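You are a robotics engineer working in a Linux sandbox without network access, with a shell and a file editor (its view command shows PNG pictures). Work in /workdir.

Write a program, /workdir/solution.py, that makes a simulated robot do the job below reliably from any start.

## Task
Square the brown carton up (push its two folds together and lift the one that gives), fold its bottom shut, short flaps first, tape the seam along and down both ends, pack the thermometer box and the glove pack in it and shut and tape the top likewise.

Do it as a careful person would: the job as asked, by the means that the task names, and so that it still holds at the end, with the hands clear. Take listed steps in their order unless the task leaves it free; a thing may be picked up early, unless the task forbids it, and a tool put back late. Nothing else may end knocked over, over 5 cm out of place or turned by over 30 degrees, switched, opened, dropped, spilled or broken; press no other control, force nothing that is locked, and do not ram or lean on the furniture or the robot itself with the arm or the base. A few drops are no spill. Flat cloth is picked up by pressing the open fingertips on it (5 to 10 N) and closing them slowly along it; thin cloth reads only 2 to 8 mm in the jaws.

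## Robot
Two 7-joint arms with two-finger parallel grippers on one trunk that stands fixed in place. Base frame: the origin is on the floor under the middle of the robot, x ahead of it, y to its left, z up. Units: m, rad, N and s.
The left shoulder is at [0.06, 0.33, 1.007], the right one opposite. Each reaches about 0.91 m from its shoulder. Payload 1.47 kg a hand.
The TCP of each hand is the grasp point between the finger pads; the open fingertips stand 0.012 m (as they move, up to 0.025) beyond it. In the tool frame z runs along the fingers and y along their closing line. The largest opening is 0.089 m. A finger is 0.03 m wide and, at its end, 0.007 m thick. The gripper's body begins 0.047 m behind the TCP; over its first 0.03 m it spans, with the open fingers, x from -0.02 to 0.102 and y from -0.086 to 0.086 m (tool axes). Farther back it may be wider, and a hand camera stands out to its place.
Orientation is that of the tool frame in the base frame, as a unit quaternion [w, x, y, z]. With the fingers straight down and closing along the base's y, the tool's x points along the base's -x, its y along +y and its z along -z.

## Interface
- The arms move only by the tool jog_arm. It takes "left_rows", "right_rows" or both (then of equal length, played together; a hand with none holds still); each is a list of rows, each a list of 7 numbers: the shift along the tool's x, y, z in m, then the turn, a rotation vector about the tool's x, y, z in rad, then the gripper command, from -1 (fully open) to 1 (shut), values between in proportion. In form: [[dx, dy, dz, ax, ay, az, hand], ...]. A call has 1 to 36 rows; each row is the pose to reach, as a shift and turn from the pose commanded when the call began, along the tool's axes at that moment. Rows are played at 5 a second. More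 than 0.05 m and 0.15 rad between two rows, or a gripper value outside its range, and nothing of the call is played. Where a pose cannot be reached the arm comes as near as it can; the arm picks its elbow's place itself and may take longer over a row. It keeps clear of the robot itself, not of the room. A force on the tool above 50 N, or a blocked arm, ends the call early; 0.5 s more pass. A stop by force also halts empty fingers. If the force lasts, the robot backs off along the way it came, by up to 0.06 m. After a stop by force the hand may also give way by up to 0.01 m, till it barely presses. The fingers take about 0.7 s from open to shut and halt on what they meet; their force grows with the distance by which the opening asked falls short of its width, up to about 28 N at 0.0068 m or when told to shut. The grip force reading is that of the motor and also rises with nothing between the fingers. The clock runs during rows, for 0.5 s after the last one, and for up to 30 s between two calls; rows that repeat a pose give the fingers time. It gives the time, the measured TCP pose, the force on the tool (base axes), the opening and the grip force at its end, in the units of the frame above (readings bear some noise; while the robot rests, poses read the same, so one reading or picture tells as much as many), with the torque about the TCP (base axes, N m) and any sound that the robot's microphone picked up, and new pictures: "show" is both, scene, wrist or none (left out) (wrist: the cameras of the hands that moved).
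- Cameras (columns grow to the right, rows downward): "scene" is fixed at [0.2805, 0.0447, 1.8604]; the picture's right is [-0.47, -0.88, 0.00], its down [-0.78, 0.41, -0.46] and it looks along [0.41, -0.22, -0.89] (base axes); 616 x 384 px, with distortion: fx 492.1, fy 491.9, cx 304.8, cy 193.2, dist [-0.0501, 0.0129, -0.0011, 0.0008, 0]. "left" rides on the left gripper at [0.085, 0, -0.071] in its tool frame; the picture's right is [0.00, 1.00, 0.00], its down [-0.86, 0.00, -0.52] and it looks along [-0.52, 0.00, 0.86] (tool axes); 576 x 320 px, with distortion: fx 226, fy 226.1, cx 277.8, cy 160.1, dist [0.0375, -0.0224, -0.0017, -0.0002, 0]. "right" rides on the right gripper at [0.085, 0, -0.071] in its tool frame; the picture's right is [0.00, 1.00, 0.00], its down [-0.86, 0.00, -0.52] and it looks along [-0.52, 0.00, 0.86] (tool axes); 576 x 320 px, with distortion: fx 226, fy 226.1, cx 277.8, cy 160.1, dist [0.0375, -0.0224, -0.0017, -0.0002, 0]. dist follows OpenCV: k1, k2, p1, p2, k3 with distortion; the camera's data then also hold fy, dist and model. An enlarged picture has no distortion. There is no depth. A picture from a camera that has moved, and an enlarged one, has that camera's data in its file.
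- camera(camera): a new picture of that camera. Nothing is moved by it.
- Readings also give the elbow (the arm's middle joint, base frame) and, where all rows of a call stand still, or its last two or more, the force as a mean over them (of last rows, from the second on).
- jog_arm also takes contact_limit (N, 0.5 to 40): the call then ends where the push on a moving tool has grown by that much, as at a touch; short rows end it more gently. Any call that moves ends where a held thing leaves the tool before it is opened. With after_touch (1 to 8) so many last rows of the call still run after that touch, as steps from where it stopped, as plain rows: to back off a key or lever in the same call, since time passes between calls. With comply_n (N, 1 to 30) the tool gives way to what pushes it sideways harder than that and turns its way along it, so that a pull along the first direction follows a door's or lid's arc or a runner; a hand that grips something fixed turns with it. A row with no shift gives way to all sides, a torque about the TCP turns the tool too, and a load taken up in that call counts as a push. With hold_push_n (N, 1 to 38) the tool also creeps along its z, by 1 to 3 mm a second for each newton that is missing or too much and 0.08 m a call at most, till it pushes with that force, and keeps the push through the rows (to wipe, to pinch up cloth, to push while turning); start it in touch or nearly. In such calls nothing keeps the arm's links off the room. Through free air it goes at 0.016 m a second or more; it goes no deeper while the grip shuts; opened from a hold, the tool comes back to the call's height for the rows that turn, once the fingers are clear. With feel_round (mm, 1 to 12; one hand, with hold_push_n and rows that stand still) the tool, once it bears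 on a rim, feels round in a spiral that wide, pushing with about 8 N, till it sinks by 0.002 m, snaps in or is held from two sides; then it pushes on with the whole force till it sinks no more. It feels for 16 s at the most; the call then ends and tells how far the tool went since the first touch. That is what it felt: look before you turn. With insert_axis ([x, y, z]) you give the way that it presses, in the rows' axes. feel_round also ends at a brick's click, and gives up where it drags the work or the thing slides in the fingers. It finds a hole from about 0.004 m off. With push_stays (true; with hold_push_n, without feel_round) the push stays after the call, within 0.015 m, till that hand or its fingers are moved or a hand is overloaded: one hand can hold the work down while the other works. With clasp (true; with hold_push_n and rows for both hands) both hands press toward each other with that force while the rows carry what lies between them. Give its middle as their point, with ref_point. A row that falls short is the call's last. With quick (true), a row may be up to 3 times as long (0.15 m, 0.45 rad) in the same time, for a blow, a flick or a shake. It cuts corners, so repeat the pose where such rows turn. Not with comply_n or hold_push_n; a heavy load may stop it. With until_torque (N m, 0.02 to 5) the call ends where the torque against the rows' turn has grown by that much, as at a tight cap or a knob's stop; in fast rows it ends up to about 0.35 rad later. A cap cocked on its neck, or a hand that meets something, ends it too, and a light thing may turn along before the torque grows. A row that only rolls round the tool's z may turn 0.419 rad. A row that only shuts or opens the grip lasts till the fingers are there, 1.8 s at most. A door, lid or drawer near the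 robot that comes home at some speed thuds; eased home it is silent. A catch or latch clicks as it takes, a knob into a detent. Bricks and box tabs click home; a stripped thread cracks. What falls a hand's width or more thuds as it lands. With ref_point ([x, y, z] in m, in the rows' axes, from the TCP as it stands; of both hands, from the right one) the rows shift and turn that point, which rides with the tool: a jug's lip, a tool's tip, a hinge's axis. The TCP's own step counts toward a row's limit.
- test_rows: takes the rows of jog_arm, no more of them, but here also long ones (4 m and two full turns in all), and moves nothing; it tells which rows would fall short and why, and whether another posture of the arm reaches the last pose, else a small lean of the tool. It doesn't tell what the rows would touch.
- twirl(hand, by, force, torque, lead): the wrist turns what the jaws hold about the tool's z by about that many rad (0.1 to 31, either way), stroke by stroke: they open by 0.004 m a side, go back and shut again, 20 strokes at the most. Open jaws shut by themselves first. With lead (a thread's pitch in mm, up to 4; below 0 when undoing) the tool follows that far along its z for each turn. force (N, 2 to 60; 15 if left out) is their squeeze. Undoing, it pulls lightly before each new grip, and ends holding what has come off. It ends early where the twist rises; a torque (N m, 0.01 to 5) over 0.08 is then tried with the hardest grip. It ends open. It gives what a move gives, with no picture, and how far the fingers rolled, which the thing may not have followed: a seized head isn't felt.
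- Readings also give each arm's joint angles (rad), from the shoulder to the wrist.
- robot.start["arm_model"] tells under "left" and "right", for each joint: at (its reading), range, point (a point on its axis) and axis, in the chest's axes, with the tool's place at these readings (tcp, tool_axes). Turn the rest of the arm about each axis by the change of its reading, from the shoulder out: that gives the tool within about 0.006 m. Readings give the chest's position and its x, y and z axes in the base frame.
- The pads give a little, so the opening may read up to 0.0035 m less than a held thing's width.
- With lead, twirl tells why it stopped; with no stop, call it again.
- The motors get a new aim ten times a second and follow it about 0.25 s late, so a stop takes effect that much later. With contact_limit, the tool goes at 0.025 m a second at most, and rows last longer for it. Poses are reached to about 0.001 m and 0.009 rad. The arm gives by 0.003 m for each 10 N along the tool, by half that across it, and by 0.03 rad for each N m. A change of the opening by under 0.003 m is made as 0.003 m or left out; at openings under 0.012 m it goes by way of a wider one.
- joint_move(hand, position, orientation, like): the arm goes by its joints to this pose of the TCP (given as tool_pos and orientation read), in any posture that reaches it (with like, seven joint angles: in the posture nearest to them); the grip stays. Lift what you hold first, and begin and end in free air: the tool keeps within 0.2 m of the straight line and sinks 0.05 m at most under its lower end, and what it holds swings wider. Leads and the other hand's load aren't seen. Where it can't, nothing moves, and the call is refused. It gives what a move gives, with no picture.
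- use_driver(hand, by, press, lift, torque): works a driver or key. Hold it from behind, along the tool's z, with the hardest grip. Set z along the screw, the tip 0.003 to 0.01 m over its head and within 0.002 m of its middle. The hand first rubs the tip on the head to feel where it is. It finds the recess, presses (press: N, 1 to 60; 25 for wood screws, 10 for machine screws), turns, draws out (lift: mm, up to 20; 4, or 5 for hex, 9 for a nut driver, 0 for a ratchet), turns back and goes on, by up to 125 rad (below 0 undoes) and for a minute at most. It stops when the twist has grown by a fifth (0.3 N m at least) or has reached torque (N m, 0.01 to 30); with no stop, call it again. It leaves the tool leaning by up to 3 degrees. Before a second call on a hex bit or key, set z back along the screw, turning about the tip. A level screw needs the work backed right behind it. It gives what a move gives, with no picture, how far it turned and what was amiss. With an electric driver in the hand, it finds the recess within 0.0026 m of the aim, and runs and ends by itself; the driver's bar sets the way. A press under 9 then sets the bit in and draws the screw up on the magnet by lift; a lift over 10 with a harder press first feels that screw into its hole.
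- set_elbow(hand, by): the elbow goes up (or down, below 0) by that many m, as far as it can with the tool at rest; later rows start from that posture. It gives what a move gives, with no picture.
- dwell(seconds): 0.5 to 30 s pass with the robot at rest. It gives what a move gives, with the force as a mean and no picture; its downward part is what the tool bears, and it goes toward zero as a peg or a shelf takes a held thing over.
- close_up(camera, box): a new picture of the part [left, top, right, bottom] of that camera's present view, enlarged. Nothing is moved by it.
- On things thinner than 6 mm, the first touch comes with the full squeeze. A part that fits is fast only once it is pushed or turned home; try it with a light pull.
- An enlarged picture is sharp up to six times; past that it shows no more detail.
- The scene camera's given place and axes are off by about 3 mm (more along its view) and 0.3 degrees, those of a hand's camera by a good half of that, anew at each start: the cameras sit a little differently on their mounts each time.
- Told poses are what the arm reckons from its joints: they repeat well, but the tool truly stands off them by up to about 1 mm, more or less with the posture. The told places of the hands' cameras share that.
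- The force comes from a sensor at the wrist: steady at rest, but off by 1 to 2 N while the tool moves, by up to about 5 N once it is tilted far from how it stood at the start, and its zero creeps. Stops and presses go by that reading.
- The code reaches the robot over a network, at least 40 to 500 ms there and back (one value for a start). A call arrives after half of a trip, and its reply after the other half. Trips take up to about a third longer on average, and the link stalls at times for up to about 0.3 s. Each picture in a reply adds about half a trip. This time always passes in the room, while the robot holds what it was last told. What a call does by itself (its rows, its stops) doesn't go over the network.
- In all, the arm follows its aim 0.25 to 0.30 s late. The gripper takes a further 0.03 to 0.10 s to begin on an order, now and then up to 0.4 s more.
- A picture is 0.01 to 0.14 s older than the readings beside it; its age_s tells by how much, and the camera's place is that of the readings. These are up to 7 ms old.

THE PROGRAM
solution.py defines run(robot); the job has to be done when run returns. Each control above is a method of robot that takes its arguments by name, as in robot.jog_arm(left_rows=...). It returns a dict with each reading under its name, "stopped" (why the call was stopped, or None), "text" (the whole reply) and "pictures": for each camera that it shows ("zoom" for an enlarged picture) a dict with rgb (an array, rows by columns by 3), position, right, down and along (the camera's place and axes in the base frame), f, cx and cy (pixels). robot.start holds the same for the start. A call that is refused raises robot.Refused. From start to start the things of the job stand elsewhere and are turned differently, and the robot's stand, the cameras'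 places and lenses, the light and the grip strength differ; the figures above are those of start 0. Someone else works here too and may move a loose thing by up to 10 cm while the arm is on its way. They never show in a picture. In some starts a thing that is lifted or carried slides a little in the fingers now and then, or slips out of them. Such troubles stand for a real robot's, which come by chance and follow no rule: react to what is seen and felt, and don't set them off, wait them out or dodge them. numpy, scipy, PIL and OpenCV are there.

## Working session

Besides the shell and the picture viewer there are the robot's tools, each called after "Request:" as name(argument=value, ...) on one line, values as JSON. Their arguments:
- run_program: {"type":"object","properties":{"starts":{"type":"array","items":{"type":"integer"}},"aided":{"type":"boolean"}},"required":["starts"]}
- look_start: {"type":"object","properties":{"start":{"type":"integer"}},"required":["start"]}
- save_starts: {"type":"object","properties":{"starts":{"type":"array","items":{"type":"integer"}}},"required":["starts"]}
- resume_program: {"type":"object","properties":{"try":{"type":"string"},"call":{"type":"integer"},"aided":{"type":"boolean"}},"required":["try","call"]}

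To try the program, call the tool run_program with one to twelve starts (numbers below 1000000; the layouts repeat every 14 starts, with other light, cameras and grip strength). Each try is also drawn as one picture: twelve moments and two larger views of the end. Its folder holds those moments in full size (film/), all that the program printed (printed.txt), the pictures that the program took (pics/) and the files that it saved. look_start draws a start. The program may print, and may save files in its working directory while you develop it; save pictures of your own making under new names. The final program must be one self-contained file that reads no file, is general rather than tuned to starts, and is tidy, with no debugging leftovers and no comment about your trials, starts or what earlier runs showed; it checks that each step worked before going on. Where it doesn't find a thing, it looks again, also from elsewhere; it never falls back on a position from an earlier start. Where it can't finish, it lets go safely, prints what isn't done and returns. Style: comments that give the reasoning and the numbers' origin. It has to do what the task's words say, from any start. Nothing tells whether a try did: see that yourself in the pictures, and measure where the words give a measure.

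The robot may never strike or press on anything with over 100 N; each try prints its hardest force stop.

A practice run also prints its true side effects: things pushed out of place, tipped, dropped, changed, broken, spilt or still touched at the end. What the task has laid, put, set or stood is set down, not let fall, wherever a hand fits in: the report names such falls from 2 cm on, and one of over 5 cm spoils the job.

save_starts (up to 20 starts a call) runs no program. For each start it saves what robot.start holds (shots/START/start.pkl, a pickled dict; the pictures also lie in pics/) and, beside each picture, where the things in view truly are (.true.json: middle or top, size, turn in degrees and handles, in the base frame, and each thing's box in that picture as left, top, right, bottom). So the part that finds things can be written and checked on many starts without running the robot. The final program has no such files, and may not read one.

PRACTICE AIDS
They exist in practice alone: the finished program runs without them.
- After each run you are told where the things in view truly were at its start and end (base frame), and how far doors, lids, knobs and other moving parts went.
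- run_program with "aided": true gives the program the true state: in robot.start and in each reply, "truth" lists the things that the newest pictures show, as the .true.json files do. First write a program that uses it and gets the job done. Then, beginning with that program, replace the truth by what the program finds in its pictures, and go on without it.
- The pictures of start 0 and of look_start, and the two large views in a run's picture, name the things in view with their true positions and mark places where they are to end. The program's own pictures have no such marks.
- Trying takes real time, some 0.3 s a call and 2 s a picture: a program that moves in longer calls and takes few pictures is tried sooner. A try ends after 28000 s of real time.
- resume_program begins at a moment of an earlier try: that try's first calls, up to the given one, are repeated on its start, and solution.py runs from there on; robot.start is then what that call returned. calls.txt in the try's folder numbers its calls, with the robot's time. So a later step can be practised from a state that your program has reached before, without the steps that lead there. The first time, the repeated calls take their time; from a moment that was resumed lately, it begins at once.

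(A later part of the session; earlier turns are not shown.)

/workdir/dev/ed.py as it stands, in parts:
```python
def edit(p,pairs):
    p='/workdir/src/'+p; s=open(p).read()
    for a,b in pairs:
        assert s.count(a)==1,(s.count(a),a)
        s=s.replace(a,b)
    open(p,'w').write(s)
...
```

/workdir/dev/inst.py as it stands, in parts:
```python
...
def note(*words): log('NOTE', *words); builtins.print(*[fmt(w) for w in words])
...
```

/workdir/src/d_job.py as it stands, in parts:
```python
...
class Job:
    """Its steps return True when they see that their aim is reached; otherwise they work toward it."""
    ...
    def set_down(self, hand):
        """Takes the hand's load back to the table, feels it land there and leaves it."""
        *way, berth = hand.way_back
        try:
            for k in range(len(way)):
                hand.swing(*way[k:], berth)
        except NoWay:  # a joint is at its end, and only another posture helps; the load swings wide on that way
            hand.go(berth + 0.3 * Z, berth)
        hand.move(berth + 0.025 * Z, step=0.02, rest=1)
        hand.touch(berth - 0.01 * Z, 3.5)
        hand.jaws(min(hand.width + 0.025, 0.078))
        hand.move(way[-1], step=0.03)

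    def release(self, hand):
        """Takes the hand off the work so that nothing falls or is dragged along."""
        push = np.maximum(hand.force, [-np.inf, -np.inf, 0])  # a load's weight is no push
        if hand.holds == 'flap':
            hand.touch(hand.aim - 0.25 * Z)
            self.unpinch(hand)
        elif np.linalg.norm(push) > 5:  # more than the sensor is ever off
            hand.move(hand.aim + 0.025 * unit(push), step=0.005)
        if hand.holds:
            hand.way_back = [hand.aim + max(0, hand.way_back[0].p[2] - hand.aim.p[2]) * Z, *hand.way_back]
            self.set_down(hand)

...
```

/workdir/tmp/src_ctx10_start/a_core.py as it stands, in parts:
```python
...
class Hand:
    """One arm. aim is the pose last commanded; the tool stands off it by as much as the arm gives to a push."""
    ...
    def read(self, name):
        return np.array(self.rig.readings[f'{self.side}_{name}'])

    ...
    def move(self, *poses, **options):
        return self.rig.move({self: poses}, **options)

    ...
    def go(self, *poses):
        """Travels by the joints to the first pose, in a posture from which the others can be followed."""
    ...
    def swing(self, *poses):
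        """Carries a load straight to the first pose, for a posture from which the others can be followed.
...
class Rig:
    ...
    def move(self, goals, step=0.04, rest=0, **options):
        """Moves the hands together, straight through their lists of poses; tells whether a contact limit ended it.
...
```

```bash
cd /workdir/src; sed -n 300,640p d_job.py; cat final.sh mk.sh; cat ../tmp/x.py; cat ../dev/res.py
```

```text
        right.move(*(push(x, z) for x, z in arc), step=0.008, rest=1)
        self.box = box._replace(flaps=(45, 88, 45, 88), centre=box.centre - 0.005 * n)  # the push shifts it that far
        if left.holds:
            left.move(self.folding(box, 55), self.folding(box, 40), step=0.008)
            self.unpinch(left)
        left.opening = 0.04
        left.go(hold(-0.03, 0.085) + 0.04 * s, hold(0, 0))
        left.move(hold(-0.022, 0.065), rest=2)
        left.tare()
        left.move(hold(-0.016, 0.04), hold(-0.008, 0.02), hold(0, 0.002), step=0.008, rest=2)
        left.press(-Z, 14)  # the flaps take half; the rest holds the carton on the table against the roller's push
        if left.pose.p[2] > hold(0, 0.008).p[2]:
            raise Trouble('the long flaps do not go down')
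        right.move(push(0.03, 0.03), push(-0.03, 0.1), step=0.015)

    def fetch_gun(self):
        lies = self.take(self.right, 'tape gun', GUN_AREA, View.gun, lambda lies: lies.holding(GUN_GRIP),
                         self.ready_gun, 0.06, 0.022)
        self.gun_place = self.gun_place or lies
        self.plan_return(GUN_GRIP)
        self.right.move(self.right.aim + GUN_LIFT * Z, step=0.02, rest=2)

    def ready_gun(self, lies, grip):
        """A fall may leave the gun standing, upturned, or with its handle where the hand cannot get at it."""
        right, (nose, _, hub) = self.right, lies.R.T
        roll, standing = lies.carry(GUN_ROLL.mean(axis=0)), abs(hub[2]) < 0.5
        rim = Pose(roll + 0.035 * Z, leaning(-nose, 40, nose))
        butt = Pose(lies.p - 0.03 * nose + 0.011 * Z, leaning(-nose, 25, -nose))
        astray = (roll - GUN_AREA) * (X + Y)
        if hub[2] > 0.5 and right.gets_to(grip + 0.11 * Z, grip):
            return True
        if standing and right.gets_to(rim + 0.11 * Z, rim):
            # A push would only slide it. Set down leaning by 55 degrees, twice what tips it, it sinks on to its side.
            edge = roll * (X + Y) + TABLE * Z - 0.026 * hub
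            berth = rim.about(edge, np.cross(hub, Z), 55) + GUN_AREA - edge
            self.shift_gun(rim, 0.056, 0.06, berth.back(0.08) + 0.04 * Z, berth)
        elif hub[2] < -0.5 and right.gets_to(butt + 0.11 * Z, butt, butt + 0.32 * Z):
            # Lifted by its butt, it hangs from the pads as from a hinge, and half a turn brings its hub to the front.
            self.shift_gun(butt, 0.022, 0.32, *self.laying_down())
        elif np.linalg.norm(astray) > 0.05:
            self.pull(right, [roll + (0.054 if standing else 0.027) * Z], -astray)
        else:  # pulled by its butt, it swings round its heavy roll till the nose points away from the robot
            angle = np.clip(-np.degrees(np.arctan2(nose[1], nose[0])), -50, 50)
            self.pull(right, [butt.p + 0.004 * Z], butt.about(roll, Z, angle).p - butt.p,
                      others=[lies.carry(GUN_ROLL), lies.carry(GUN_TAPE)])
        return False

    @staticmethod
    def laying_down():
        """The way for laying a gun down that hangs from its butt: that goes down on a circle round the nose."""
        lies = resting_gun(GUN_AREA - 0.11 * X, 0, 0)
        berth = lies.holding(GUN_GRIP - 0.075 * X)
        arc = [Pose(berth.about(lies.carry(ROLLER), Y, angle).p, berth.R) for angle in range(75, -1, -15)]
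        return [arc[0] + 0.06 * Z, *arc]

    def shift_gun(self, grip, width, lift, *way):
        right, opening = self.right, min(width + 0.04, 0.08)
        right.opening, right.way_back = opening, way
        right.go(grip + 0.11 * Z, grip, grip + lift * Z)
        self.rig.approach({right: [grip]})
        if not right.grip('tape gun', width, 0.008):
            right.jaws(opening)
            raise Trouble('the tape gun is not to be gripped')
        right.move(grip + lift * Z, step=0.02, rest=2)
        self.set_down(right)

    def plan_return(self, grip, *first):
        berth = self.gun_place.holding(grip)
        self.right.way_back = [*first, berth + 0.15 * Z, berth]

    def tape(self, box):
        """Rolls one strip up the far end, along the seam and down the near end, and cuts it there.

        The roller sticks the tape down from about 3 N on. Each of the three faces is found by pressing on it.
        """
        left, right, s, n = self.left, self.right, box.s, box.n
        held = GUN_GRIP
        end = (LENGTH + CARD) / 2 + ROLLER_RADIUS
        leg = 0.049  # half the wall's height, so that the two strips meet on each end

        def gun(x, z, tilt):
            """The tool's pose with the roller's axis at x along the seam and z over it, and the nose down by tilt."""
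            nose = -s * cos(tilt) - Z * sin(tilt)
            axes = np.column_stack([nose, np.cross(n, nose), n])
            return Pose(box.at(x, 0, z) + axes @ (held.p - ROLLER), axes @ held.R)

        beside = gun(-end - 0.02, GUN_LIFT - box.deck, 88) + 0.17 * n
        right.swing(beside, gun(-end, -leg, 88), gun(-end, 0.012, 88), gun(0, 0.012, 88),
                    gun(end, 0.012, 42), gun(end, -leg, 42))
        left.press(-Z, 14)
        # The gun sags and may slide in the jaws, so it is looked at before it comes near, and again before it touches.
        # Making up for more than 10 degrees would bring the wrist against the trunk at the near end.
        for room, step in ((0.02, 0.025), (0.008, 0.005)):
            held = self.eyes.view('right').held_gun(right.pose, held)
            if held is None or np.any(np.greater(held.apart(GUN_GRIP), (0.012, 0.17))):
                right.way_back = [beside + 0.08 * Z, *self.laying_down()]
                raise Trouble('the tape gun has slid far in the fingers')
            right.move(gun(-end - room, -leg, 88), step=step, rest=2)
        self.plan_return(held, gun(0.05, 0.06, 88) + 0.1 * n)

        # Up the far end, with the gun hanging straight down, round the edge, and on to the middle of the seam.
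        right.tare()
        right.press(s, 5.5, 750)  # the long gun makes the arm soft across it
        first = (right.aim.p - gun(0, 0, 88).p) @ s
        right.move(gun(first, -0.004, 88), step=0.004, rest=2)
        right.move(gun(first - 0.006, 0.004, 88), gun(first - 0.004, 0.016, 88), gun(first + 0.012, 0.016, 88),
                   step=0.005, rest=2)
        right.press(-Z, 8)
        top = (right.aim.p - gun(0, 0, 88).p) @ Z
        right.move(gun(0.0, top, 88), step=0.008)

        # The tape holds the flaps now. The left hand makes way and holds the carton beside the seam, over a wall.
        out = unit(0.8 * s - n)
        side = put((EDGE, 0, tip(SHUT)), leaning(out, 35, out), box.at(0.04, -0.06, 0))
        left.move(left.aim + 0.025 * Z, step=0.008)
        left.opening = SHUT
        left.move(left.aim + 0.05 * Z + 0.03 * s)
        left.go(side + 0.07 * Z + 0.03 * out, side)
        left.move(side + 0.015 * Z, rest=2)
        left.tare()
        left.move(side - 0.004 * Z, step=0.004, rest=2)
        left.press(-Z, 18, 2200)

        # The gun tilts forward on the way, so that on the near end the roller touches and the blade does not.
        last = first + 2 * (end - 0.007)  # first lies 0.007 inside the far end, for the press
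        right.move(gun(0.03, top, 80), gun(0.06, top, 60), gun(0.09, top, 42), gun(last - 0.008, top, 42),
                   step=0.006, rest=2)
        right.move(gun(last + 0.004, top + 0.003, 42), gun(last + 0.016, top, 42), gun(last + 0.016, -0.008, 42),
                   step=0.005, rest=2)
        right.tare()
        right.press(-s, 5.5, 750)
        last = (right.aim.p - gun(0, 0, 42).p) @ s
        right.move(gun(last, -leg, 42), step=0.005, rest=1)
        right.move(gun(last + 0.003, -leg, 56), step=0.004, rest=1)  # this brings the blade on to the tape
        right.move(gun(end + 0.025, -leg, 56), step=0.008)
        right.move(gun(end + 0.03, 0.05, 70), right.way_back[0])
        left.move(side + 0.03 * Z, side + 0.07 * Z + 0.06 * out, step=0.015)

    def stow_gun(self):
        """The gun goes back after each strip, so there is work here only if it has slipped on its way."""
        if self.gun_place is not None:
            self.fetch_gun()
            self.set_down(self.right)
            self.gun_place = None
        return True

    # Turning over -------------------------------------------------------------------------------------------

    def turn_over(self):
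        """The carton has one outline either way up; bottom up, tape lies across where else its mouth is."""
        shut = self.find_carton()._replace(deck=BOTTOM_UP, flaps=FOLDED)
        if self.eyes.latest.taped(shut):
            self.box = shut
            self.flip(shut)
            return False
        if self.box.deck != UPRIGHT:
            self.box = shut._replace(deck=UPRIGHT, flaps=UNFOLDED)
        return self.set_square(self.box)

    def flip(self, box):
        """Clasps the carton by its long walls and turns it end over end.

        The two right fingertips drive it by the roll of the wrist; one edge of the left fingers is the other bearing.
        """
        left, right, s, n = self.left, self.right, box.s, box.n
        height = 0.092  # of the axis: 0.02 inside the walls, and near the middle of the carton's 0.175
        axis = box.centre + height * Z
        spindle = put((0, 0, tip(0.02)), frame(-n, s), axis + (WIDTH + CARD) / 2 * n)
        pivot = put((-EDGE, 0, tip(SHUT)), frame(0.72 * n - 0.38 * s - 0.58 * Z, -n), axis - (WIDTH + CARD) / 2 * n)
        rise = 0.085 * Z  # its corners are 0.143 from the axis
        rolled = [(spindle + rise).about(axis + rise, n, angle) for angle in np.linspace(0, 180, 7)]
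        right.opening, left.opening = 0.02, SHUT
        right.go(spindle + 0.05 * n + 0.08 * Z, spindle, *rolled, rolled[-1] - rise)
        left.go(pivot - 0.04 * n + 0.08 * Z, pivot, pivot + rise)
        self.rig.approach({left: [pivot - 0.02 * n], right: [spindle + 0.02 * n]})
        self.rig.tare()
        squeeze = 0.0
        for _ in range(6):
            clasp = (right.force - left.force) @ n / 2
            if clasp > 9:  # many times its weight
                break
            squeeze += min(0.004, (11 - clasp) / 2500)
            self.rig.move({left: [pivot + squeeze * n], right: [spindle - squeeze * n]}, step=0.005, rest=2)
        else:
            raise Trouble('the carton is not between the hands')
        self.rig.move({left: [left.aim + rise], right: [right.aim + rise]}, step=0.015, rest=1)
        right.move(*(pose - squeeze * n for pose in rolled[1:]), rest=1)
        self.box = box._replace(deck=UPRIGHT, flaps=UNFOLDED)
        drop = rise + (2 * height - BOTTOM_UP) * Z
        self.rig.move({left: [left.aim - drop + 0.01 * Z], right: [right.aim - drop + 0.01 * Z]}, step=0.015, rest=1)
        self.rig.move({left: [left.aim - 0.011 * Z], right: [right.aim - 0.011 * Z]}, step=0.003, rest=1)
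        self.rig.move({left: [left.aim - 0.03 * n], right: [right.aim + 0.03 * n]}, step=0.006)
        self.rig.move({left: [left.aim - 0.02 * n + 0.1 * Z], right: [right.aim + 0.03 * n + 0.1 * Z]})

    # Packing ------------------------------------------------------------------------------------------------

    def put_in(self, pack, stack):
        """Lays the pack along the middle of the carton, on what is in it already, which is stack high."""
        box, left = self.find_carton(), self.left
        if self.eyes.latest.packed(box, pack):
            return True
        if max(box.flaps[0], box.flaps[2]) > -12:
            self.spread_flaps(box)
        self.right.park()
        # It is held by its top 0.01 only, and the hand leans, so that fingers and camera get deep into the carton.
        fingertip, hold = (0, 0, tip(pack.width)), (pack.height - 0.01) * Z

        def grip_for(lies):
            return put(fingertip, leaning(-lies.R[:, 0], 26, lies.R[:, 0]), lies.p + hold)

        self.take(left, pack.name, PACK_AREA, lambda view: view.pack(pack), grip_for,
                  lambda lies, grip: self.ready_pack(pack, lies, grip), 0.078, pack.width)
        left.way_back = [left.aim + 0.06 * Z, left.aim]
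        left.move(left.aim + 0.06 * Z, step=0.02, rest=1)
        self.off_middle(pack)
        box = self.find_carton()  # it may have been brushed or moved meanwhile
        self.right.park()
        on_floor = put(fingertip, leaning(box.s, 26, -box.s), box.centre - 0.005 * box.s + 2 * CARD * Z + hold)
        above = on_floor + (UPRIGHT + FLAP + 0.013) * Z
        raised = Pose(np.array([min(left.aim.p[0], 0.68), left.aim.p[1], above.p[2]]), left.aim.R)  # within reach
        left.move(raised, above, step=0.025, rest=2)
        left.way_back = [above, raised, *left.way_back]
        # Either end of the pack has 0.02 of room and the hand has less, so they share what it lies off the middle.
        shift = self.off_middle(pack) / 2 * box.s
        above, on_floor = above + shift, on_floor + shift
        # The knuckles come to rest on the walls when the pack is 0.011 off the floor.
        self.rig.approach({left: [above, on_floor + (max(stack, 0.011) + 0.012) * Z]}, 10)
        left.touch(on_floor + 0.011 * Z, 5)
        left.jaws(pack.width + 0.006)
        left.move(left.aim + 0.028 * Z, step=0.008)
        left.jaws(0.02)  # narrow knuckles pass between the flaps
        left.move(above, step=0.02)
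        return False

    def ready_pack(self, pack, lies, grip):
        """A pack may lie out of reach, or so near the carton or the other pack that the hand has no room beside it.

        It is then pulled to the nearest place that has room. If it is hemmed in, the other one is pulled aside.
        """
        own, other = lies.carry(corners(*pack.spans)), PACKS[pack == PACKS[0]]
        beside = self.eyes.latest.pack(other)
        others = [] if beside is None else [beside.carry(corners(*other.spans))]

        def room(shift):
            return self.left.gets_to(grip + shift + 0.11 * Z, grip + shift, others=others)

        if room(0):
            return True
        for far, way in itertools.product(np.arange(0.02, 0.16, 0.02), map(heading, range(0, 360, 30))):
            swept, (x, y, _) = np.vstack([own + 0.015 * way, own + far * way]), lies.p + far * way
            if (self.edge + 0.07 < x < 0.83 and y < 0.17 and  # farther off are things that are none of this job's
                    all(gap(swept, thing) > 0.002 for thing in (self.box.parts().reshape(-1, 3), *others)) and
                    room(far * way) and room((far - 0.01) * way)):
                self.pull_pack(pack, lies, far * way)
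                return False
        if beside is None or beside.p[1] > 0.13:
            raise NoWay(f'there is no room for gripping the {pack.name}')
        self.pull_pack(other, beside, 0.04 * Y)
        return False

    def pull_pack(self, pack, lies, shift):
        """Pressed a little behind its middle, a pack cannot tip. Its near end is easier to reach."""
        top = lies.p + pack.height * Z - 0.008 * unit(shift)
        self.pull(self.left, [top, top - 0.055 * lies.R[:, 0]], shift, 0.02)

    def off_middle(self, pack):
        """How far ahead of its proper place the pack lies in the left hand. Much of that would let it tip out."""
        tool = self.left.pose
        off = self.eyes.view('left').held_pack(pack, tool.carry((0, 0, tip(pack.width))) + 0.01 * Z,
                                               unit(tool.R[:, 0] * (X + Y)))
        if off is None or abs(off) > 0.025:
            raise Trouble(f'the {pack.name} is not held by its middle')
        return off

    def spread_flaps(self, box):
        """Bends the long flaps out by 50 degrees. They spring back by half, which leaves room for the knuckles."""
        left, right, s, n = self.left, self.right, box.s, box.n
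        leans = {left: (-1, leaning(0.9 * s - n, 27, -n)), right: (1, leaning(n, 17, n))}

        def both(*way):  # the fingertips' way: how far outside the walls, and how high over them
            return {hand: [put((EDGE, 0, tip(SHUT)), R, box.at(0, side * (WIDTH / 2 + x), z)) for x, z in way]
                    for hand, (side, R) in leans.items()}

        arc = ((-0.022, 0.048), (0.0, 0.047), (0.017, 0.043), (0.032, 0.035), (0.043, 0.026))
        for hand in (right, left):
            hand.opening = SHUT
            hand.go(*both((0.018, 0.11), *arc)[hand])
        self.rig.move(both((-0.022, 0.1), (-0.022, 0.08)), step=0.02)
        self.rig.approach(both(arc[0]))
        self.rig.move(both(*arc[1:]), step=0.008, rest=1)
        self.rig.move(both((0.01, 0.06), (0.02, 0.12)), step=0.015, rest=1)
        self.box = box._replace(flaps=(-24, 0, -24, 0))

    # Taking things up and letting go ------------------------------------------------------------------------

    def take(self, hand, name, place, find, grip_for, ready, opening, width):
        """Finds a thing near a place, looks at it again from close above and grips it. Gives the pose it lay in.

        ready tells whether the thing can be gripped as it lies, and shifts it if not.
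        """
        lies, confirmed = self.eyes.seek(name, hand, place, find), False
        for _ in range(10):
            grip, seen = grip_for(lies), None
            hand.opening = opening
            if ready(lies, grip):
                if confirmed:
                    hand.move(grip + 0.045 * Z, step=0.02, rest=1)
                    if not hand.touch(grip, 8) and hand.grip(name, width, 0.005):
                        return lies
                    hand.jaws(opening)
                    hand.move(grip + 0.11 * Z, step=0.02)
                hand.go(grip + 0.11 * Z, grip)
                seen = find(self.eyes.view(hand.side))
            # If it is not where it was expected, it has been moved, and is looked at again from right above it.
            confirmed = seen is not None and np.all(np.less(lies.apart(seen), (0.025, 0.2)))
            lies = seen or self.eyes.seek(name, hand, (place + lies.p) / 2, find)
        raise Trouble(f'the {name} is not to be gripped')

    def pull(self, hand, points, shift, opening=SHUT, others=()):
        """Presses the fingertips on a thing at one of the points and takes it along: they hold better than the table.

        The hand leans toward its shoulder, or as far round from there as the carton and the others demand.
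        """
        hand.opening = opening
        for point, aside, lean in itertools.product(points, (0, 25, -25, 50, -50, 75, -75), (40, 25, 50, 65)):
            side = turn(Z, aside) @ (hand.chain.points[0] - point) * (X + Y)
            top = put((-EDGE, 0, tip(opening)), leaning(side, lean, -side), point)
            away = top.back(0.13) if lean > 45 else top + 0.1 * Z
            if hand.gets_to(away, top, top + shift, others=others):
                break
        else:
            raise NoWay('a thing lies out of reach')
        hand.go(away, top, top + shift)
        self.rig.approach({hand: [top + 0.008 * Z]})
        hand.tare()
        hand.press(-Z, 7, 2200)
        hand.move(hand.aim + shift, step=0.006, rest=1)
        hand.move(hand.aim + 0.03 * Z, step=0.02)

    def set_down(self, hand):
        """Takes the hand's load back to the table, feels it land there and leaves it."""
#!/bin/bash
cd /workdir/src; cat a_core.py b_things.py c_eyes.py d_job.py > /workdir/solution.py; cd /workdir/tmp; python3 -c "exec(open('/workdir/solution.py').read())"; awk 'length>120{print FILENAME": "FNR": "length}' /workdir/solution.py
#!/bin/bash
cd /workdir/src; cat a_core.py b_things.py c_eyes.py d_job.py ../dev/inst.py "$@" ../dev/s6.py ../dev/tail.py > /workdir/solution.py; cd /workdir/tmp; python3 -c "exec(open('/workdir/solution.py').read())"
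RES=(5, UPRIGHT, FOLDED, 0.49)
_j2 = Job.__init__
def j2(self, robot):
    _j2(self, robot); self.box = self.box._replace(centre=np.array([0.6,-0.18,TABLE]), yaw=158)
    self.gun_place = resting_gun((0.672,-0.602), 11, 0); r = self.right; r.zero = np.zeros(3); log(r.joints)
    r.holds, r.held_width, r.opening = 'tape gun', r.width, SHUT; self.plan_return(GUN_GRIP, r.aim + 0.05 * Z + 0.05 * X)
Job.__init__ = j2
# resume support: RES = (first step, deck, flaps, edge)
_jinit = Job.__init__
def jinit(self, robot):
    _jinit(self, robot); FIRST[0] = RES[0]; self.edge = RES[3]
    self.box = Carton(np.array([0.605, -0.19, TABLE]), 154, RES[1], 90, RES[2]); JOB.append(self)
    for h in self.rig.hands: h.tare()
JOB = []; Job.__init__ = jinit
```

```bash
cd /workdir; cat dev/inst.py; cat dev/s6.py dev/tail.py; tail -70 runs/088_start157/calls.txt | head -14 | cut -c1-400
```

```text
# ---- development instrumentation (not part of the final program)
import traceback, sys, pickle, builtins
LOG = open('log.txt', 'w'); CALLS = [0]; SOUNDS = []
def fmt(w): return np.array2string(np.round(np.asarray(w, float), 3), separator=' ', suppress_small=True, max_line_width=200) if isinstance(w, (float, np.ndarray, tuple, list)) and np.asarray(w).dtype.kind in 'fi' else str(w)
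def log(*words): builtins.print(*[fmt(w) for w in words], file=LOG, flush=True)
def note(*words): log('NOTE', *words); builtins.print(*[fmt(w) for w in words])
def print(*words):
    tb = sys.exc_info()[2]
    note(*[str(w)[:150] for w in words], CALLS[0], ' '.join(f'{f.name}:{f.lineno}' for f in traceback.extract_tb(tb)[1:4]) if tb else '')
def T_(rig): return {t['name'].replace('brown carton ', ''): t for t in rig.readings.get('truth') or []}
def state(rig):
    T = T_(rig); out = ''
    for n, t in sorted(T.items()):
        if 'now' in t and abs(t['now']) > 1.5 and 'wall' not in n:
            out += ''.join(w[0] if w not in ('bottom', 'top') else w[0].upper() for w in n.split()[:2]) + '%.0f ' % t['now']
    sk = [T[n]['now'] for n in ('left wall', 'right wall') if n in T] + [180 - T[n]['now'] for n in ('back wall',) if n in T]
    if sk: out += 'sk%.0f ' % sk[0]
    for n, k in (('thermometer box', 'Th'), ('glove pack', 'Gl'), ('red tape gun', 'Gun')):
        if n in T: out += k + '(%.3f,%.3f,%.3f,%.0f,%.0f) ' % (*T[n]['centre'], T[n]['yaw'], T[n].get('tilt', 0))
    if 'brown carton' in T:
        t = T['brown carton']; c = np.array(t['centre'])
        if 'back wall' in T: c = (c + T['back wall']['centre']) / 2
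        out += f"{'C' if 'back wall' in T else 'F'}{fmt(c)} y{t['yaw']:.0f} t{t['tilt']}"
    return out
def where():
    f = sys._getframe(2); out = []
    while f:
        if isinstance(f.f_locals.get('self'), Job): out.append(f'{f.f_code.co_name}:{f.f_lineno}')
        f = f.f_back
    return out[0] if out else '-'
_take = Rig.take
def take(self, reply):
    r = _take(self, reply); CALLS[0] += 1; SOUNDS.extend((reply.get('heard') or '').replace(',', ' ').split())
    if not reply.get('pictures'):
        A = np.eye(3) if self.carton is None else np.array([self.carton.s, self.carton.n, Z])
        log(CALLS[0], where(), *[np.round(A @ h.force).astype(int).tolist().__repr__().replace(' ', '') + f'{h.width*1000:.0f}' for h in self.hands], state(self), reply.get('heard') or '', ('STOP ' + reply['stopped'][:50]) if reply['stopped'] else '')
    return r
Rig.take = take
_view = Eyes.view; LAST = {}; LOOKS = []
def view(self, camera):
    v = _view(self, camera); LAST['rig'] = self.rig; LAST['n'] = LAST.get('n', 0) + 1; LAST['cam'] = camera
    return v
Eyes.view = view
def wrap(name):
    orig = getattr(View, name)
    def f(self, *a, **k):
        r = orig(self, *a, **k); rig = LAST['rig']; T = T_(rig); out = [r]
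        if isinstance(r, Carton): out = [r.centre[:2], 'y%.1f sk%.0f d%.2f' % (r.yaw, r.skew, r.deck), np.round(r.flaps).astype(int).tolist().__repr__(), '|', re.sub(r'\w+\(.*?\) ', '', state(rig))]
        elif name == 'held_gun' and r is not None: out = [r.p - GUN_GRIP.p, 'rot%.1f' % np.degrees(rotvec(r.R @ GUN_GRIP.R.T))[1]]
        elif isinstance(r, Pose):
            t = T.get(a[0].name if name == 'pack' else 'red tape gun'); out = [r.p, 'y%.1f' % np.degrees(np.arctan2(r.R[1, 0], r.R[0, 0])), '|', t and t.get('handles', t['centre']), t and t['yaw']]
        log(CALLS[0], 'SEE', LAST['n'], LAST['cam'], name, *out)
        LOOKS.append((LAST['n'], LAST['cam'], name, [tuple(x) if isinstance(x, tuple) else x for x in a], k, list(T.values()), {h.side: h.arm_parts() for h in rig.hands}))
        pickle.dump(LOOKS, open('looks.pkl', 'wb'))
        return r
    setattr(View, name, f)
for _n in ('carton', 'pack', 'gun', 'held_gun', 'table_edge', 'held_pack'): wrap(_n)
_tape = View.tape
def tape(self, *a):
    r = _tape(self, *a); log(CALLS[0], 'TAPE', '%.3f %.3f %.2f' % (*a[1:], r)); return r
View.tape = tape
_steps = Job.steps; DONE = []; FIRST = [0]
def steps(self):
    def wrapped(name, step):
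        def f():
            r = step()
            if r:
                log('NOTE DONE', name, CALLS[0], SOUNDS, state(self.rig))
                DONE.append(f'{CALLS[0]}' + ''.join(s[0] for s in SOUNDS if s != 'rip')); SOUNDS.clear()
            return r
        return f
    return [(name, wrapped(name, step), n) for name, step, n in _steps(self)][FIRST[0]:]
Job.steps = steps
_chain = Chain.__init__
Chain.__init__ = lambda self, start, side: _chain(self, start if 'arm_model' in start else START6, side)
START6={'arm_model': {'left': {'at': [0.50423, -0.08465, 0.02391, 1.9806, 0.00017, 1.24233, -2.6166], 'range': [[-3.05433, 3.05433], [-2.02458, 2.05949], [-3.05433, 3.05433], [-0.05236, 3.15905], [-3.05433, 3.05433], [-1.65806, 3.10669], [-3.05433, 3.05433]], 'point': [[0.06, 0.33, 0.0], [0.06, 0.33, 0.0], [0.0383, 0.342, 0.292], [0.0835, 0.3156, 0.2964], [0.3853, 0.1397, 0.2604], [0.3853, 0.1397, 0.2604], [0.4513, 0.1014, 0.1637]], 'axis': [[0.0, 0.0, -1.0], [0.4831, 0.8756, 0.0], [0.0741, -0.0409, -0.9964], [0.5038, 0.8638, 0.002], [-0.8189, 0.4769, 0.3194], [0.5037, 0.8639, 0.0018], [-0.0038, 0.0001, 1.0]], 'slides': [False, False, False, False, False, False, False], 'tcp': [0.4518, 0.1014, 0.0139], 'tool_axes': [[-1.0, 0.003, -0.0038], [0.003, 1.0, -0.0001], [0.0038, -0.0001, -1.0]]}, 'right': {'at': [1.309, -0.7086, -0.76149, 2.21238, -0.46862, 1.49348, -2.42025], 'range': [[-3.05433, 3.05433], [-2.02458, 2.05949], [-3.05433, 3.05433], [-0.05236, 3.15905], [-3.05433, 3.05433], [-1.65806, 3.10669], [-3.05433, 3.05433]], 'point': [[0.06, -0.33, 0.0], [0.06, -0.33, 0.0], [0.0106, -0.5142, 0.2225], [0.0531, -0.4957, 0.2472], [0.3366, -0.2929, 0.2898], [0.3366, -0.2929, 0.2898], [0.3938, -0.2428, 0.1928]], 'axis': [[0.0, 0.0, 1.0], [-0.9659, 0.2588, 0.0], [-0.1684, -0.6286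, 0.7592], [-0.5636, 0.6934, 0.4491], [0.7487, 0.6584, -0.0769], [-0.6604, 0.7509, -0.0015], [0.0011, -0.0009, -1.0]], 'slides': [False, False, False, False, False, False, False], 'tcp': [0.3939, -0.2429, 0.043], 'tool_axes': [[-1.0, 0.0, -0.0011], [0.0, 1.0, -0.0009], [0.0011, -0.0009, -1.0]]}}, 'chest position': [-0.0, -0.0001, 1.0071], 'chest axes': [[1.0, -0.0004, 0.0], [0.0004, 1.0, 0.0], [0.0, 0.0, 1.0]]}
_run = run
def run(robot):
    try:
        _run(robot)
    except Exception as e:
        note('EXC', repr(e), [(f.name, f.lineno) for f in traceback.extract_tb(e.__traceback__)][-5:])
    note('STEPS', ' '.join(DONE))
353 856.4 s jog_arm
354 858.4 s jog_arm
355 860.3 s joint_move
356 860.4 s camera
357 862.2 s jog_arm
358 867.9 s joint_move
359 868.0 s camera
360 870.0 s jog_arm
361 874.0 s jog_arm
362 875.8 s jog_arm
363 877.9 s jog_arm
364 883.8 s jog_arm
365 883.8 s camera
366 886.5 s jog_arm
```

```bash
cd /workdir/src; cat c_eyes.py
```

```text
# ------------------------------------------------------------------------------------------------------------
# Seeing: a thing is found by fitting the outline of its model to the outline of its colour in a picture
# ------------------------------------------------------------------------------------------------------------

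# Hue and its tolerance in degrees, and least saturation, with the table taken as white. The least saturation is
# about half the thing's own, which puts the outline in the middle of a blurred edge.
COLOURS = {'brown': (30, 16, 0.24), 'red': (0, 13, 0.3), 'orange': (25, 12, 0.35),
           'teal': (188, 22, 0.17), 'purple': (260, 25, 0.15)}


def outside(shapes, pixels):
    """How far the pixels lie outside the union of some convex shapes (negative inside)."""
    distance = np.full(len(pixels), np.inf)
    for shape in shapes:
        hull = shape[cv2.convexHull(shape.astype(np.float32), returnPoints=False).ravel()]
        normals = (np.roll(hull, -1, axis=0) - hull)[:, ::-1] * [1, -1]
        normals /= np.linalg.norm(normals, axis=1, keepdims=True) + 1e-9
        distance = np.minimum(distance, (pixels @ normals.T - np.sum(hull * normals, axis=1)).max(axis=1))
    return distance


def grown(mask, pixels):
    return cv2.dilate(mask.astype(np.uint8), np.ones((2 * pixels + 1,) * 2, np.uint8)) > 0


def slid(lies, x):
    """A pose on the table, varied by three unknowns."""
    return lies.about(lies.p, Z, 15 * x[2]) + 0.03 * np.array([*x[:2], 0])


class View:
    """A picture, freed of its distortion and its colour cast, and doubled in size so that outlines come out finer."""

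    def __init__(self, picture, arms=()):
        self.eye = np.array(picture['position'])
        self.axes = np.column_stack([picture['right'], picture['down'], picture['along']])
        fx, fy = picture['f'], picture.get('fy', picture['f'])
        lens = np.array([[fx, 0, picture['cx']], [0, fy, picture['cy']], [0, 0, 1]])
        self.lens = np.diag([2, 2, 1]) @ lens
        rows, columns = picture['rgb'].shape[:2]
        source = cv2.initUndistortRectifyMap(lens, np.array(picture.get('dist', np.zeros(5)), float), None, self.lens,
                                             (2 * columns, 2 * rows), cv2.CV_32FC1)
        rgb = cv2.remap(cv2.GaussianBlur(picture['rgb'].astype(np.float32), (0, 0), 0.6), *source, cv2.INTER_LINEAR)
        paleness = np.where(rgb.max(axis=2) < 250, rgb.min(axis=2), 0)
        white = rgb[paleness >= np.percentile(paleness, 88)].mean(axis=0)
        self.rgb = rgb / (white + 1e-3)
        self.hue, self.saturation, self.value = cv2.split(cv2.cvtColor(self.rgb, cv2.COLOR_RGB2HSV))
        # Nothing is known behind the black fingers, behind the arms and beyond the picture's edge.
        # A thin black line is a gap and hides nothing.
        black = grown(~grown(~grown(self.value < 0.13, 2), 7), 5)
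        self.hidden = black | self.drawn(arms)
        self.hidden[[0, -1]] = self.hidden[:, [0, -1]] = True

    def project(self, points):
        seen = (points - self.eye) @ self.axes @ self.lens.T
        return seen[..., :2] / np.maximum(seen[..., 2:], 0.01)

    def on_level(self, pixels, z):
        """The points at height z that show at these pixels."""
        rays = np.column_stack([pixels, np.ones(len(pixels))]) @ np.linalg.inv(self.lens).T @ self.axes.T
        return self.eye + rays * (z - self.eye[2]) / np.minimum(rays[:, 2:], -1e-3)

    def drawn(self, parts):
        """The pixels that some convex parts cover; parts that reach behind the camera are left out."""
        mask = np.zeros(self.value.shape, np.uint8)
        for part in parts:
            if np.all((part - self.eye) @ self.axes[:, 2] > 0.02):
                cv2.fillConvexPoly(mask, cv2.convexHull(self.project(part).round().astype(np.int32)), 1)
        return mask > 0

    def coloured(self, colour):
        hue, tolerance, saturation = COLOURS[colour]
        mask = (np.abs((self.hue - hue + 180) % 360 - 180) < tolerance) & (self.saturation > saturation) & ~self.hidden
        if colour == 'brown':  # green is at most 0.88 of red on card, even in the shade, and at least 0.91 on the floor
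            mask &= self.rgb[..., 1] < 0.895 * self.rgb[..., 0]
        return cv2.morphologyEx(mask.astype(np.uint8), cv2.MORPH_OPEN, np.ones((3, 3), np.uint8)) > 0

    def patch(self, colour, z, reach, around, within):
        """The largest patch of a colour whose middle, taken at height z, lies within a distance of the point around,
        together with the patches in its reach. Gives its pixels, its middle and the heading of its long axis."""
        _, labels, stats, middles = cv2.connectedComponentsWithStats(self.coloured(colour).astype(np.uint8))
        places = self.on_level(middles, z)
        areas = stats[:, cv2.CC_STAT_AREA] * (np.linalg.norm((places - around)[:, :2], axis=1) < within)
        areas[0] = 0
        if areas.max() < 150:
            return None
        in_reach = np.linalg.norm(places - places[areas.argmax()], axis=1) < reach
        mask = (in_reach & (areas > 0.06 * areas.max()))[labels]
        points = self.on_level(np.argwhere(mask)[::5, ::-1], z)
        x, y = np.linalg.eigh(np.cov(points[:, :2].T))[1][:, 1]
        return mask, points.mean(axis=0), np.degrees(np.arctan2(y, x))

    def fit(self, mask, guesses, varied, unknowns, parts):
        """The variation of one of the guesses whose convex parts have the mask's outline, or None.

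        varied(guess, x) varies a guess by some unknowns, scaled so that 1 is a change that may well be.
        """
        # Slots, creases and lettering inside a patch are no outline.
        mask = cv2.morphologyEx(mask.astype(np.uint8), cv2.MORPH_CLOSE, np.ones((7, 7), np.uint8)) > 0
        outline = np.argwhere(mask & grown(~mask, 1) & ~grown(self.hidden, 4))[:, ::-1].astype(float)
        if len(outline) < 80:
            return None
        outline = outline[::len(outline) // 400 + 1]
        unity = np.eye(unknowns + 1)
        best, least = None, np.inf
        for guess in guesses:
            def misses(x):  # one more unknown lets blur thicken or thin the whole patch, by about a pixel
                return outside(map(self.project, parts(varied(guess, x[:-1]))), outline) - x[-1]

            # Gauss-Newton steps that heed ever nearer points only (scale, in pixels), so that stray edges drop out.
            x = np.zeros(unknowns + 1)
            for scale in (60, 40, 30, 20, 14, 10, 7, 5, 4, 3, 3):
                miss, prior = misses(x), 4 * scale ** 2
                slopes = np.column_stack([misses(x + 0.001 * way) - miss for way in unity]) / 0.001
                weighted = slopes.T / (1 + (miss / scale) ** 2) ** 2
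                x -= np.linalg.solve(weighted @ slopes + prior * unity, weighted @ miss + prior * x)
            found = varied(guess, x[:-1])
            drawn = self.drawn(parts(found)) & ~self.hidden
            strays = np.mean(1 - 1 / (1 + (misses(x) / 3) ** 2))
            empty, spilt = np.sum(drawn & ~mask) / (drawn.sum() + 1), np.mean(~grown(drawn, 3)[mask])
            # Lettering and glare leave up to two fifths of a pack's faces empty.
            if strays < 0.6 and empty < 0.45 and spilt < 0.15 and strays + empty + spilt < least:
                best, least = found, strays + empty + spilt
        return best

    def table_edge(self):
        """The x of the table's near edge, where the dark floor gives way to the pale top."""
        xs = np.arange(0.38, 0.66, 0.002)
        grid = corners(xs, np.linspace(-0.6, 0.2, 41), [TABLE]).reshape(len(xs), -1, 3)
        u, v = self.project(grid).astype(np.float32).T
        seen = cv2.remap(np.where(self.hidden, np.nan, self.value).astype(np.float32), u, v, cv2.INTER_NEAREST,
                         borderValue=np.nan)
        rises = np.nansum(np.clip(seen[:, 4:] - seen[:, :-4], 0, 0.3), axis=0)
        return xs[2 + rises.argmax()] if rises.max() > 2 else None

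    def carton(self, like, *others):
        """The carton, which is expected to be like the first one given, but may have the shape of the others."""
        patch = self.patch('brown', like.body.p[2], 0.16, like.centre, 0.3)
        if patch is None:
            return None
        mask, middle, long_axis = patch
        if like.deck == UPRIGHT:  # what lies in it makes no hole
            mask = binary_fill_holes(mask)

        def varied(box, x):
            skew, bend = box.play
            return Carton(box.centre + 0.05 * np.array([*x[:2], 0]), box.yaw + 20 * x[2], box.deck,
                          box.skew + skew * x[3], tuple(box.flaps + bend * x[4:]))

        # It is looked for both where it is expected and where the patch is, in case it has been moved.
        guesses = [like, *others]
        guesses += [box._replace(centre=np.array([*middle[:2], TABLE]),
                                 yaw=box.yaw + (long_axis - box.yaw + 90) % 180 - 90) for box in guesses]
        return self.fit(mask, guesses, varied, 8, Carton.parts)

    def tape(self, box, s, z):
        """How much more the red exceeds the green on the carton's middle line, at this place, than beside it.

        That is about 1 on bare card and 2 on the brown tape, and white glare leaves it alone.
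        """
        def warmth(ns):
            u, v = self.project(np.array([box.at(s, n, z) for n in ns])).astype(np.float32).T
            red, green, _ = np.median(cv2.remap(self.rgb, u, v, cv2.INTER_LINEAR).reshape(-1, 3), axis=0)
            return red - green

        beside = np.linspace(0.034, 0.054, 5)  # the tape is 0.048 wide
        return warmth(np.linspace(-0.014, 0.014, 9)) / warmth([*beside, *-beside])

    def taped(self, box):
        """Whether tape shows on most of the seam."""
        return np.median([self.tape(box, s, 0) for s in np.linspace(-0.09, 0.09, 7)]) > 1.5

    def packed(self, box, pack):
        """Whether the pack's colour shows in the carton's mouth, on an eighth or more of the 4800 pixels of its top."""
        mouth = [box.at(s * LENGTH / 2, n * WIDTH / 2, 0) for s in (-1, 1) for n in (-1, 1)]
        return np.sum(self.coloured(pack.colour) & self.drawn([np.array(mouth)])) > 600

    def pack(self, pack):
        """The pose of the middle of the pack's underside, with x pointing away from the robot."""
        patch = self.patch(pack.colour, TABLE + pack.height, 0.14, 0.7 * X, 0.4)
        if patch is None:
            return None
        mask, middle, long_axis = patch

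        def lettering(lies):  # the white half bears some, the table on the other side of the coloured half doesn't
            half = self.drawn([lies.carry(corners((-0.07, 0.07), (0.005, 0.022), [pack.height]))])
            detail = np.abs(cv2.Laplacian(cv2.GaussianBlur(self.value, (0, 0), 2), cv2.CV_32F))
            return detail[half & ~self.hidden & ~mask].sum()

        guesses = [Pose(middle + pack.width / 4 * heading(yaw + 90) - pack.height * Z, turn(Z, yaw))
                   for yaw in (long_axis, long_axis + 180)]
        fits = [self.fit(mask, [guess], slid, 3, lambda lies: pack.parts(lies, self.eye)) for guess in guesses]
        lies = max((found for found in fits if found is not None), key=lettering, default=None)
        return None if lies is None else lies if lies.R[0, 0] > 0 else lies.about(lies.p, Z, 180)

    def held_pack(self, pack, middle, along):
        """By how much a pack in the jaws lies farther along than it should, if the middle of its top is at middle.

        Its far end shows this. Gives None if that is not seen; it nears the picture's top at about 0.012.
        """
        pixels = np.argwhere(self.coloured(pack.colour))[:, ::-1]
        points = self.on_level(pixels, middle[2]) - middle
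        own = np.abs(points @ np.cross(Z, along)) < pack.width / 2
        if own.sum() < 500 or np.percentile(pixels[own, 1], 0.3) < 15:
            return None
        return np.percentile(points[own] @ along, 99.7) - pack.length / 2

    def gun(self):
        """The pose of the tape gun on the table."""
        patch = self.patch('red', TABLE + 0.05, 0.2, np.array([0.7, -0.5, 0]), 0.4)
        if patch is None:
            return None
        mask, middle, long_axis = patch
        # Lying, it shows its handle and its hub. Their middle is ahead of the handle's, and their long axis aslant.
        for roll, hub, ahead, slant in ((0, GUN_HUB, 0.08, 12), (180, GUN_HUB_BACK, 0.03, -16)):
            guesses = [resting_gun(middle - ahead * heading(yaw), yaw - slant, roll)
                       for yaw in (long_axis, long_axis + 180)]
            lies = self.fit(mask, guesses, slid, 3, lambda lies: [lies.carry(GUN_HANDLE), lies.carry(hub)])
            if lies is not None and np.sum(red := mask[self.drawn([lies.carry(hub)])]) > 0.6 * red.size:
                return lies
        # If it stands, little of the hub shows, and the tape has to tell on what.
        if (tape := self.patch('orange', TABLE + 0.09, 0.16, middle, 0.25)) is None:
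            return None
        yaw = long_axis if heading(long_axis) @ (tape[1] - middle) > 0 else long_axis + 180
        guesses = [resting_gun(middle - 0.03 * heading(yaw), yaw, roll) for roll in (90, -90)]
        return self.fit(mask | tape[0], guesses, slid, 3,
                        lambda lies: [lies.carry(part) for part in (GUN_HANDLE, GUN_ROLL, GUN_TAPE)])

    def held_gun(self, tool, grip):
        """The tool's pose in the frame of the gun that it holds, which may have sagged or slid from the pose grip."""
        def varied(pose, x):
            return pose.about(pose.p, Y, 6 * x[3]) + x[:3] * [0.01, 0.002, 0.002]

        def hub(pose):
            return [tool.carry((GUN_HUB - pose.p) @ pose.R)]

        # The hub fills half the picture's height. The handle is left out: the fingers' shine spoils its outline.
        _, labels = cv2.connectedComponents(self.coloured('red').astype(np.uint8))
        counts = np.bincount(labels[self.drawn(hub(grip))], minlength=2)
        return self.fit(labels == 1 + counts[1:].argmax(), [grip], varied, 4, hub)


def looking(place, side, slant, distance, camera):
    """The tool pose for a view of a place from some side, slanted off the vertical, with the camera toward camera.

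    The camera looks 31 degrees off the fingers; 23 put the place in the half of the picture that they leave free.
    """
    back = sin(slant) * unit(side) + cos(slant) * Z
    return put(CAMERA, frame(-back, camera) @ turn(Y, 23), place + distance * back)


class Eyes:
    """The cameras. latest is the view that was taken last."""

    def __init__(self, rig):
        self.rig, self.latest = rig, None

    def view(self, camera):
        picture = self.rig.take(self.rig.robot.camera(camera=camera))['pictures'][camera]
        arms = [part for hand in self.rig.hands if hand.side != camera for part in hand.arm_parts()]
        self.latest = View(picture, arms)
        return self.latest

    def seek(self, name, hand, place, find, side=180):
        """What find makes of the first view of the place in which it finds anything.

        The hand looks from that side and from either side of it, from 0.45 away, where its camera sees a metre of
        the table. Then the fixed camera, which is coarser, has its turn.
        """
        hand.opening = OPEN
        for aside, slant in ((0, 24), (-40, 30), (40, 30)):
            try:
                hand.go(looking(place, heading(side + aside), slant, 0.45, heading(side + aside)))
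            except NoWay:
                continue
            if (found := find(self.view(hand.side))) is not None:
                return found
        hand.park()
        if (found := find(self.view('scene'))) is None:
            raise Trouble(f'the {name} is not to be seen')
        return found
```

```bash
cd /workdir; cat >> tmp/x.py <<'EOF'
_jm = Hand.joint_move
def jm(self, pose, like):
    try:
        return _jm(self, pose, like)
    except self.rig.robot.Refused as e:
        note('REFUSED', str(e)[:400], self.joints, like); raise
Hand.joint_move = jm
Job.steps = lambda self: []
EOF
cd src; ./mk.sh ../dev/res.py ../tmp/x.py; tail -5 ../runs/088_start157/calls.txt; sed -n 400,425p ../runs/088_start157/calls.txt | cut -c1-200
```

```text
418 986.1 s jog_arm
419 987.6 s jog_arm
420 989.1 s jog_arm
421 991.0 s jog_arm
422 992.5 s jog_arm
400 957.4 s jog_arm
401 959.8 s jog_arm
402 961.9 s joint_move
403 962.7 s jog_arm
404 965.3 s jog_arm
405 966.1 s jog_arm
406 967.6 s jog_arm
407 969.2 s jog_arm
408 970.6 s jog_arm
409 972.3 s jog_arm
410 973.7 s jog_arm
411 975.3 s jog_arm
412 976.7 s jog_arm
413 978.3 s jog_arm
414 979.8 s jog_arm
415 981.5 s jog_arm
416 983.1 s jog_arm
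417 984.6 s jog_arm
418 986.1 s jog_arm
419 987.6 s jog_arm
420 989.1 s jog_arm
421 991.0 s jog_arm
422 992.5 s jog_arm
```

Request:
resume_program(try="087_start157", call=404, aided=true)

```text
start 157: the program ran to its end; ended at 968 s after 7 calls; force stops 0; side effects: pc gun is still touched; picture: runs/089_start157/film.png
truly, at the start (base frame, m): thermometer box middle [0.724, -0.011, 0.74], turned 2.0 degrees; brown carton inside top [0.661, -0.183, 0.793], turned -117.0 degrees; glove pack middle [0.624, 0.112, 0.739], turned 0.0 degrees; brown carton back bottom flap middle [0.561, -0.289, 0.731], turned to 0.0 degrees (shut 90.0, open 0.0); brown carton right bottom flap middle [0.548, -0.322, 0.724], turned to -0.0 degrees (shut 90.0, open 0.0); brown carton right wall middle [0.622, -0.359, 0.724], turned to 2.0 degrees (shut 90.0, open 0.0); brown carton back wall middle [0.638, -0.328, 0.731], turned to 178.0 degrees (shut 90.0, open 0.0); pleated filter middle [0.65, 0.335, 0.731], turned 180.0 degrees; brown carton front bottom flap middle [0.624, -0.164, 0.722], turned to 0.0 degrees (shut 90.0, open 0.0); brown carton left bottom flap middle [0.643, -0.134, 0.728], turned to 0.0 degrees (shut 90.0, open 0.0); brown carton right top flap middle [0.695, -0.396, 0.724], turned to -0.0 degrees (shut 90.0, open 0.0); brown carton back top flap middle [0.715, -0.367, 0.731], turned to 0.0 degrees (shut 90.0, open 0.0)
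truly, at the end (base frame, m): brown carton middle [0.629, -0.113, 0.772], turned -22.0 degrees; red tape gun middle [0.661, -0.372, 0.977], turned 14.0 degrees; brown carton back top flap middle [0.592, -0.215, 0.823], turned to 90.1 degrees (shut 90.0, open 0.0); brown carton back wall middle [0.578, -0.248, 0.772], turned to 92.1 degrees (shut 90.0, open 0.0); brown carton front top flap middle [0.615, -0.146, 0.823], turned to 90.3 degrees (shut 90.0, open 0.0); brown carton left top flap middle [0.538, -0.152, 0.819], turned to 89.9 degrees (shut 90.0, open 0.0); brown carton left wall middle [0.505, -0.14, 0.772], turned to 87.9 degrees (shut 90.0, open 0.0)
truly, parts that move: brown carton back bottom flap turns from 90 (shut) to 0 (open) degrees: 0 at the start, 0 to 0 on the way, 0 at the end; brown carton right bottom flap turns from 90 (shut) to 0 (open) degrees: -0 at the start, -0 to -0 on the way, -0 at the end; brown carton right wall turns from 90 (shut) to 0 (open) degrees: 2 at the start, 2 to 87.9 on the way, 87.9 at the end; brown carton back wall turns from 90 (shut) to 0 (open) degrees: 178 at the start, 92.1 to 178 on the way, 92.1 at the end; brown carton front bottom flap turns from 90 (shut) to 0 (open) degrees: 0 at the start, 0 to 0 on the way, 0 at the end; brown carton left bottom flap turns from 90 (shut) to 0 (open) degrees: 0 at the start, 0 to 0 on the way, 0 at the end; brown carton right top flap turns from 90 (shut) to 0 (open) degrees: -0 at the start, -0 to 89.9 on the way, 89.9 at the end; brown carton back top flap turns from 90 (shut) to 0 (open) degrees: 0 at the start, 0 to 90.1 on the way, 90.1 at the end
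REFUSED it found no way there; nothing moved [ 2.623 -1.312 -1.075  0.442  1.941 -1.656 -1.084] [-0.25   0.398 -0.286  1.553  0.932  0.738 -1.239]
REFUSED it found no way there; nothing moved [ 2.623 -1.312 -1.075  0.442  1.941 -1.656 -1.084] [ 2.065 -1.193 -1.608  2.171  0.101 -1.466  0.504]
REFUSED it found no way there; nothing moved [ 2.623 -1.312 -1.075  0.442  1.941 -1.656 -1.084] [ 1.865 -0.969 -1.387  2.294  0.359 -1.42   0.541]
REFUSED it found no way there; nothing moved [ 2.623 -1.312 -1.075  0.442  1.941 -1.656 -1.084] [ 1.461 -0.902 -0.979  2.566  0.599 -1.401  0.566]
REFUSED it found no way there; nothing moved [ 2.623 -1.312 -1.075  0.442  1.941 -1.656 -1.084] [-0.242 -0.561 -0.036  2.229 -0.019  1.473  2.871]
While letting go with the right hand: the right hand has no free way 2 release:1533 set_down:1517 go:339
STEPS
```

```bash
cd /workdir; grep -n "def set_down" -A32 tmp/src_ctx10_start/d_job.py
```

```text
641:    def set_down(self, hand):
642-        """Takes the hand's load back to the table, feels it land there and leaves it."""
643-        *way, berth = hand.way_back
644-        hand.swing(*way, berth)
645-        hand.move(*way[1:], berth + 0.025 * Z, step=0.02, rest=1)
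646-        hand.touch(berth - 0.01 * Z, 3.5)
647-        hand.jaws(min(hand.width + 0.025, 0.078))
648-        hand.move(way[-1], step=0.03)
649-
650-    def release(self, hand):
651-        """Takes the hand off the work so that nothing falls or is dragged along."""
652-        push = np.maximum(hand.force, [-np.inf, -np.inf, 0])  # a load's weight is no push
653-        if hand.holds == 'flap':
654-            hand.touch(hand.aim - 0.25 * Z)
655-            self.unpinch(hand)
656-        elif np.linalg.norm(push) > 5:  # more than the sensor is ever off
657-            hand.move(hand.aim + 0.025 * unit(push), step=0.005)
658-        if hand.holds:
659-            self.set_down(hand)
660-
661-    def let_go(self):
662-        """Frees and parks both hands, as far as they will go; one with a load comes last."""
663-        for hand in sorted(self.rig.hands, key=lambda hand: hand.holds not in (None, 'flap')):
664-            try:
665-                self.release(hand)
666-                hand.park()
667-            except (Trouble, self.rig.robot.Refused) as trouble:
668-                print(f'While letting go with the {hand.side} hand: {trouble}')
669-
670-
671-def run(robot):
672-    job = Job(robot)
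673-    steps = job.steps()
```

```bash
cd /workdir; python3 - <<'EOF'
exec(open('/workdir/dev/ed.py').read())
edit('d_job.py' if False else '/workdir/src/d_job.py', [
("""        try:
            for k in range(len(way)):
                hand.swing(*way[k:], berth)
        except NoWay:  # a joint is at its end, and only another posture helps; the load swings wide on that way
            hand.go(berth + 0.3 * Z, berth)
""", """        for k in range(len(way)):
            hand.swing(*way[k:], berth)
"""),
("""            hand.way_back = [hand.aim + max(0, hand.way_back[0].p[2] - hand.aim.p[2]) * Z, *hand.way_back]
""", """            hand.move(hand.aim + max(0, hand.way_back[0].p[2] - hand.aim.p[2]) * Z, step=0.02)
"""),
])
EOF
cd src; sed -n 636,662p d_job.py; ./mk.sh; diff <(cat ../tmp/final_v1.py) <(cat a_core.py b_things.py c_eyes.py d_job.py) | grep -c '^[<>]'
```

```text
        hand.move(hand.aim + shift, step=0.006, rest=1)
        hand.move(hand.aim + 0.03 * Z, step=0.02)

    def set_down(self, hand):
        """Takes the hand's load back to the table, feels it land there and leaves it."""
        *way, berth = hand.way_back
        try:
            for k in range(len(way)):
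                hand.swing(*way[k:], berth)
        except NoWay:  # a joint is at its end, and only another posture helps; the load swings wide on that way
            hand.go(berth + 0.3 * Z, berth)
        hand.move(berth + 0.025 * Z, step=0.02, rest=1)
        hand.touch(berth - 0.01 * Z, 3.5)
        hand.jaws(min(hand.width + 0.025, 0.078))
        hand.move(way[-1], step=0.03)

    def release(self, hand):
        """Takes the hand off the work so that nothing falls or is dragged along."""
        push = np.maximum(hand.force, [-np.inf, -np.inf, 0])  # a load's weight is no push
        if hand.holds == 'flap':
            hand.touch(hand.aim - 0.25 * Z)
            self.unpinch(hand)
        elif np.linalg.norm(push) > 5:  # more than the sensor is ever off
            hand.move(hand.aim + 0.025 * unit(push), step=0.005)
        if hand.holds:
            hand.way_back = [hand.aim + max(0, hand.way_back[0].p[2] - hand.aim.p[2]) * Z, *hand.way_back]
            self.set_down(hand)
262Traceback (most recent call last):
  File "<stdin>", line 2, in <module>
  File "<string>", line 2, in edit
FileNotFoundError: [Errno 2] No such file or directory: '/workdir/src//workdir/src/d_job.py'
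```

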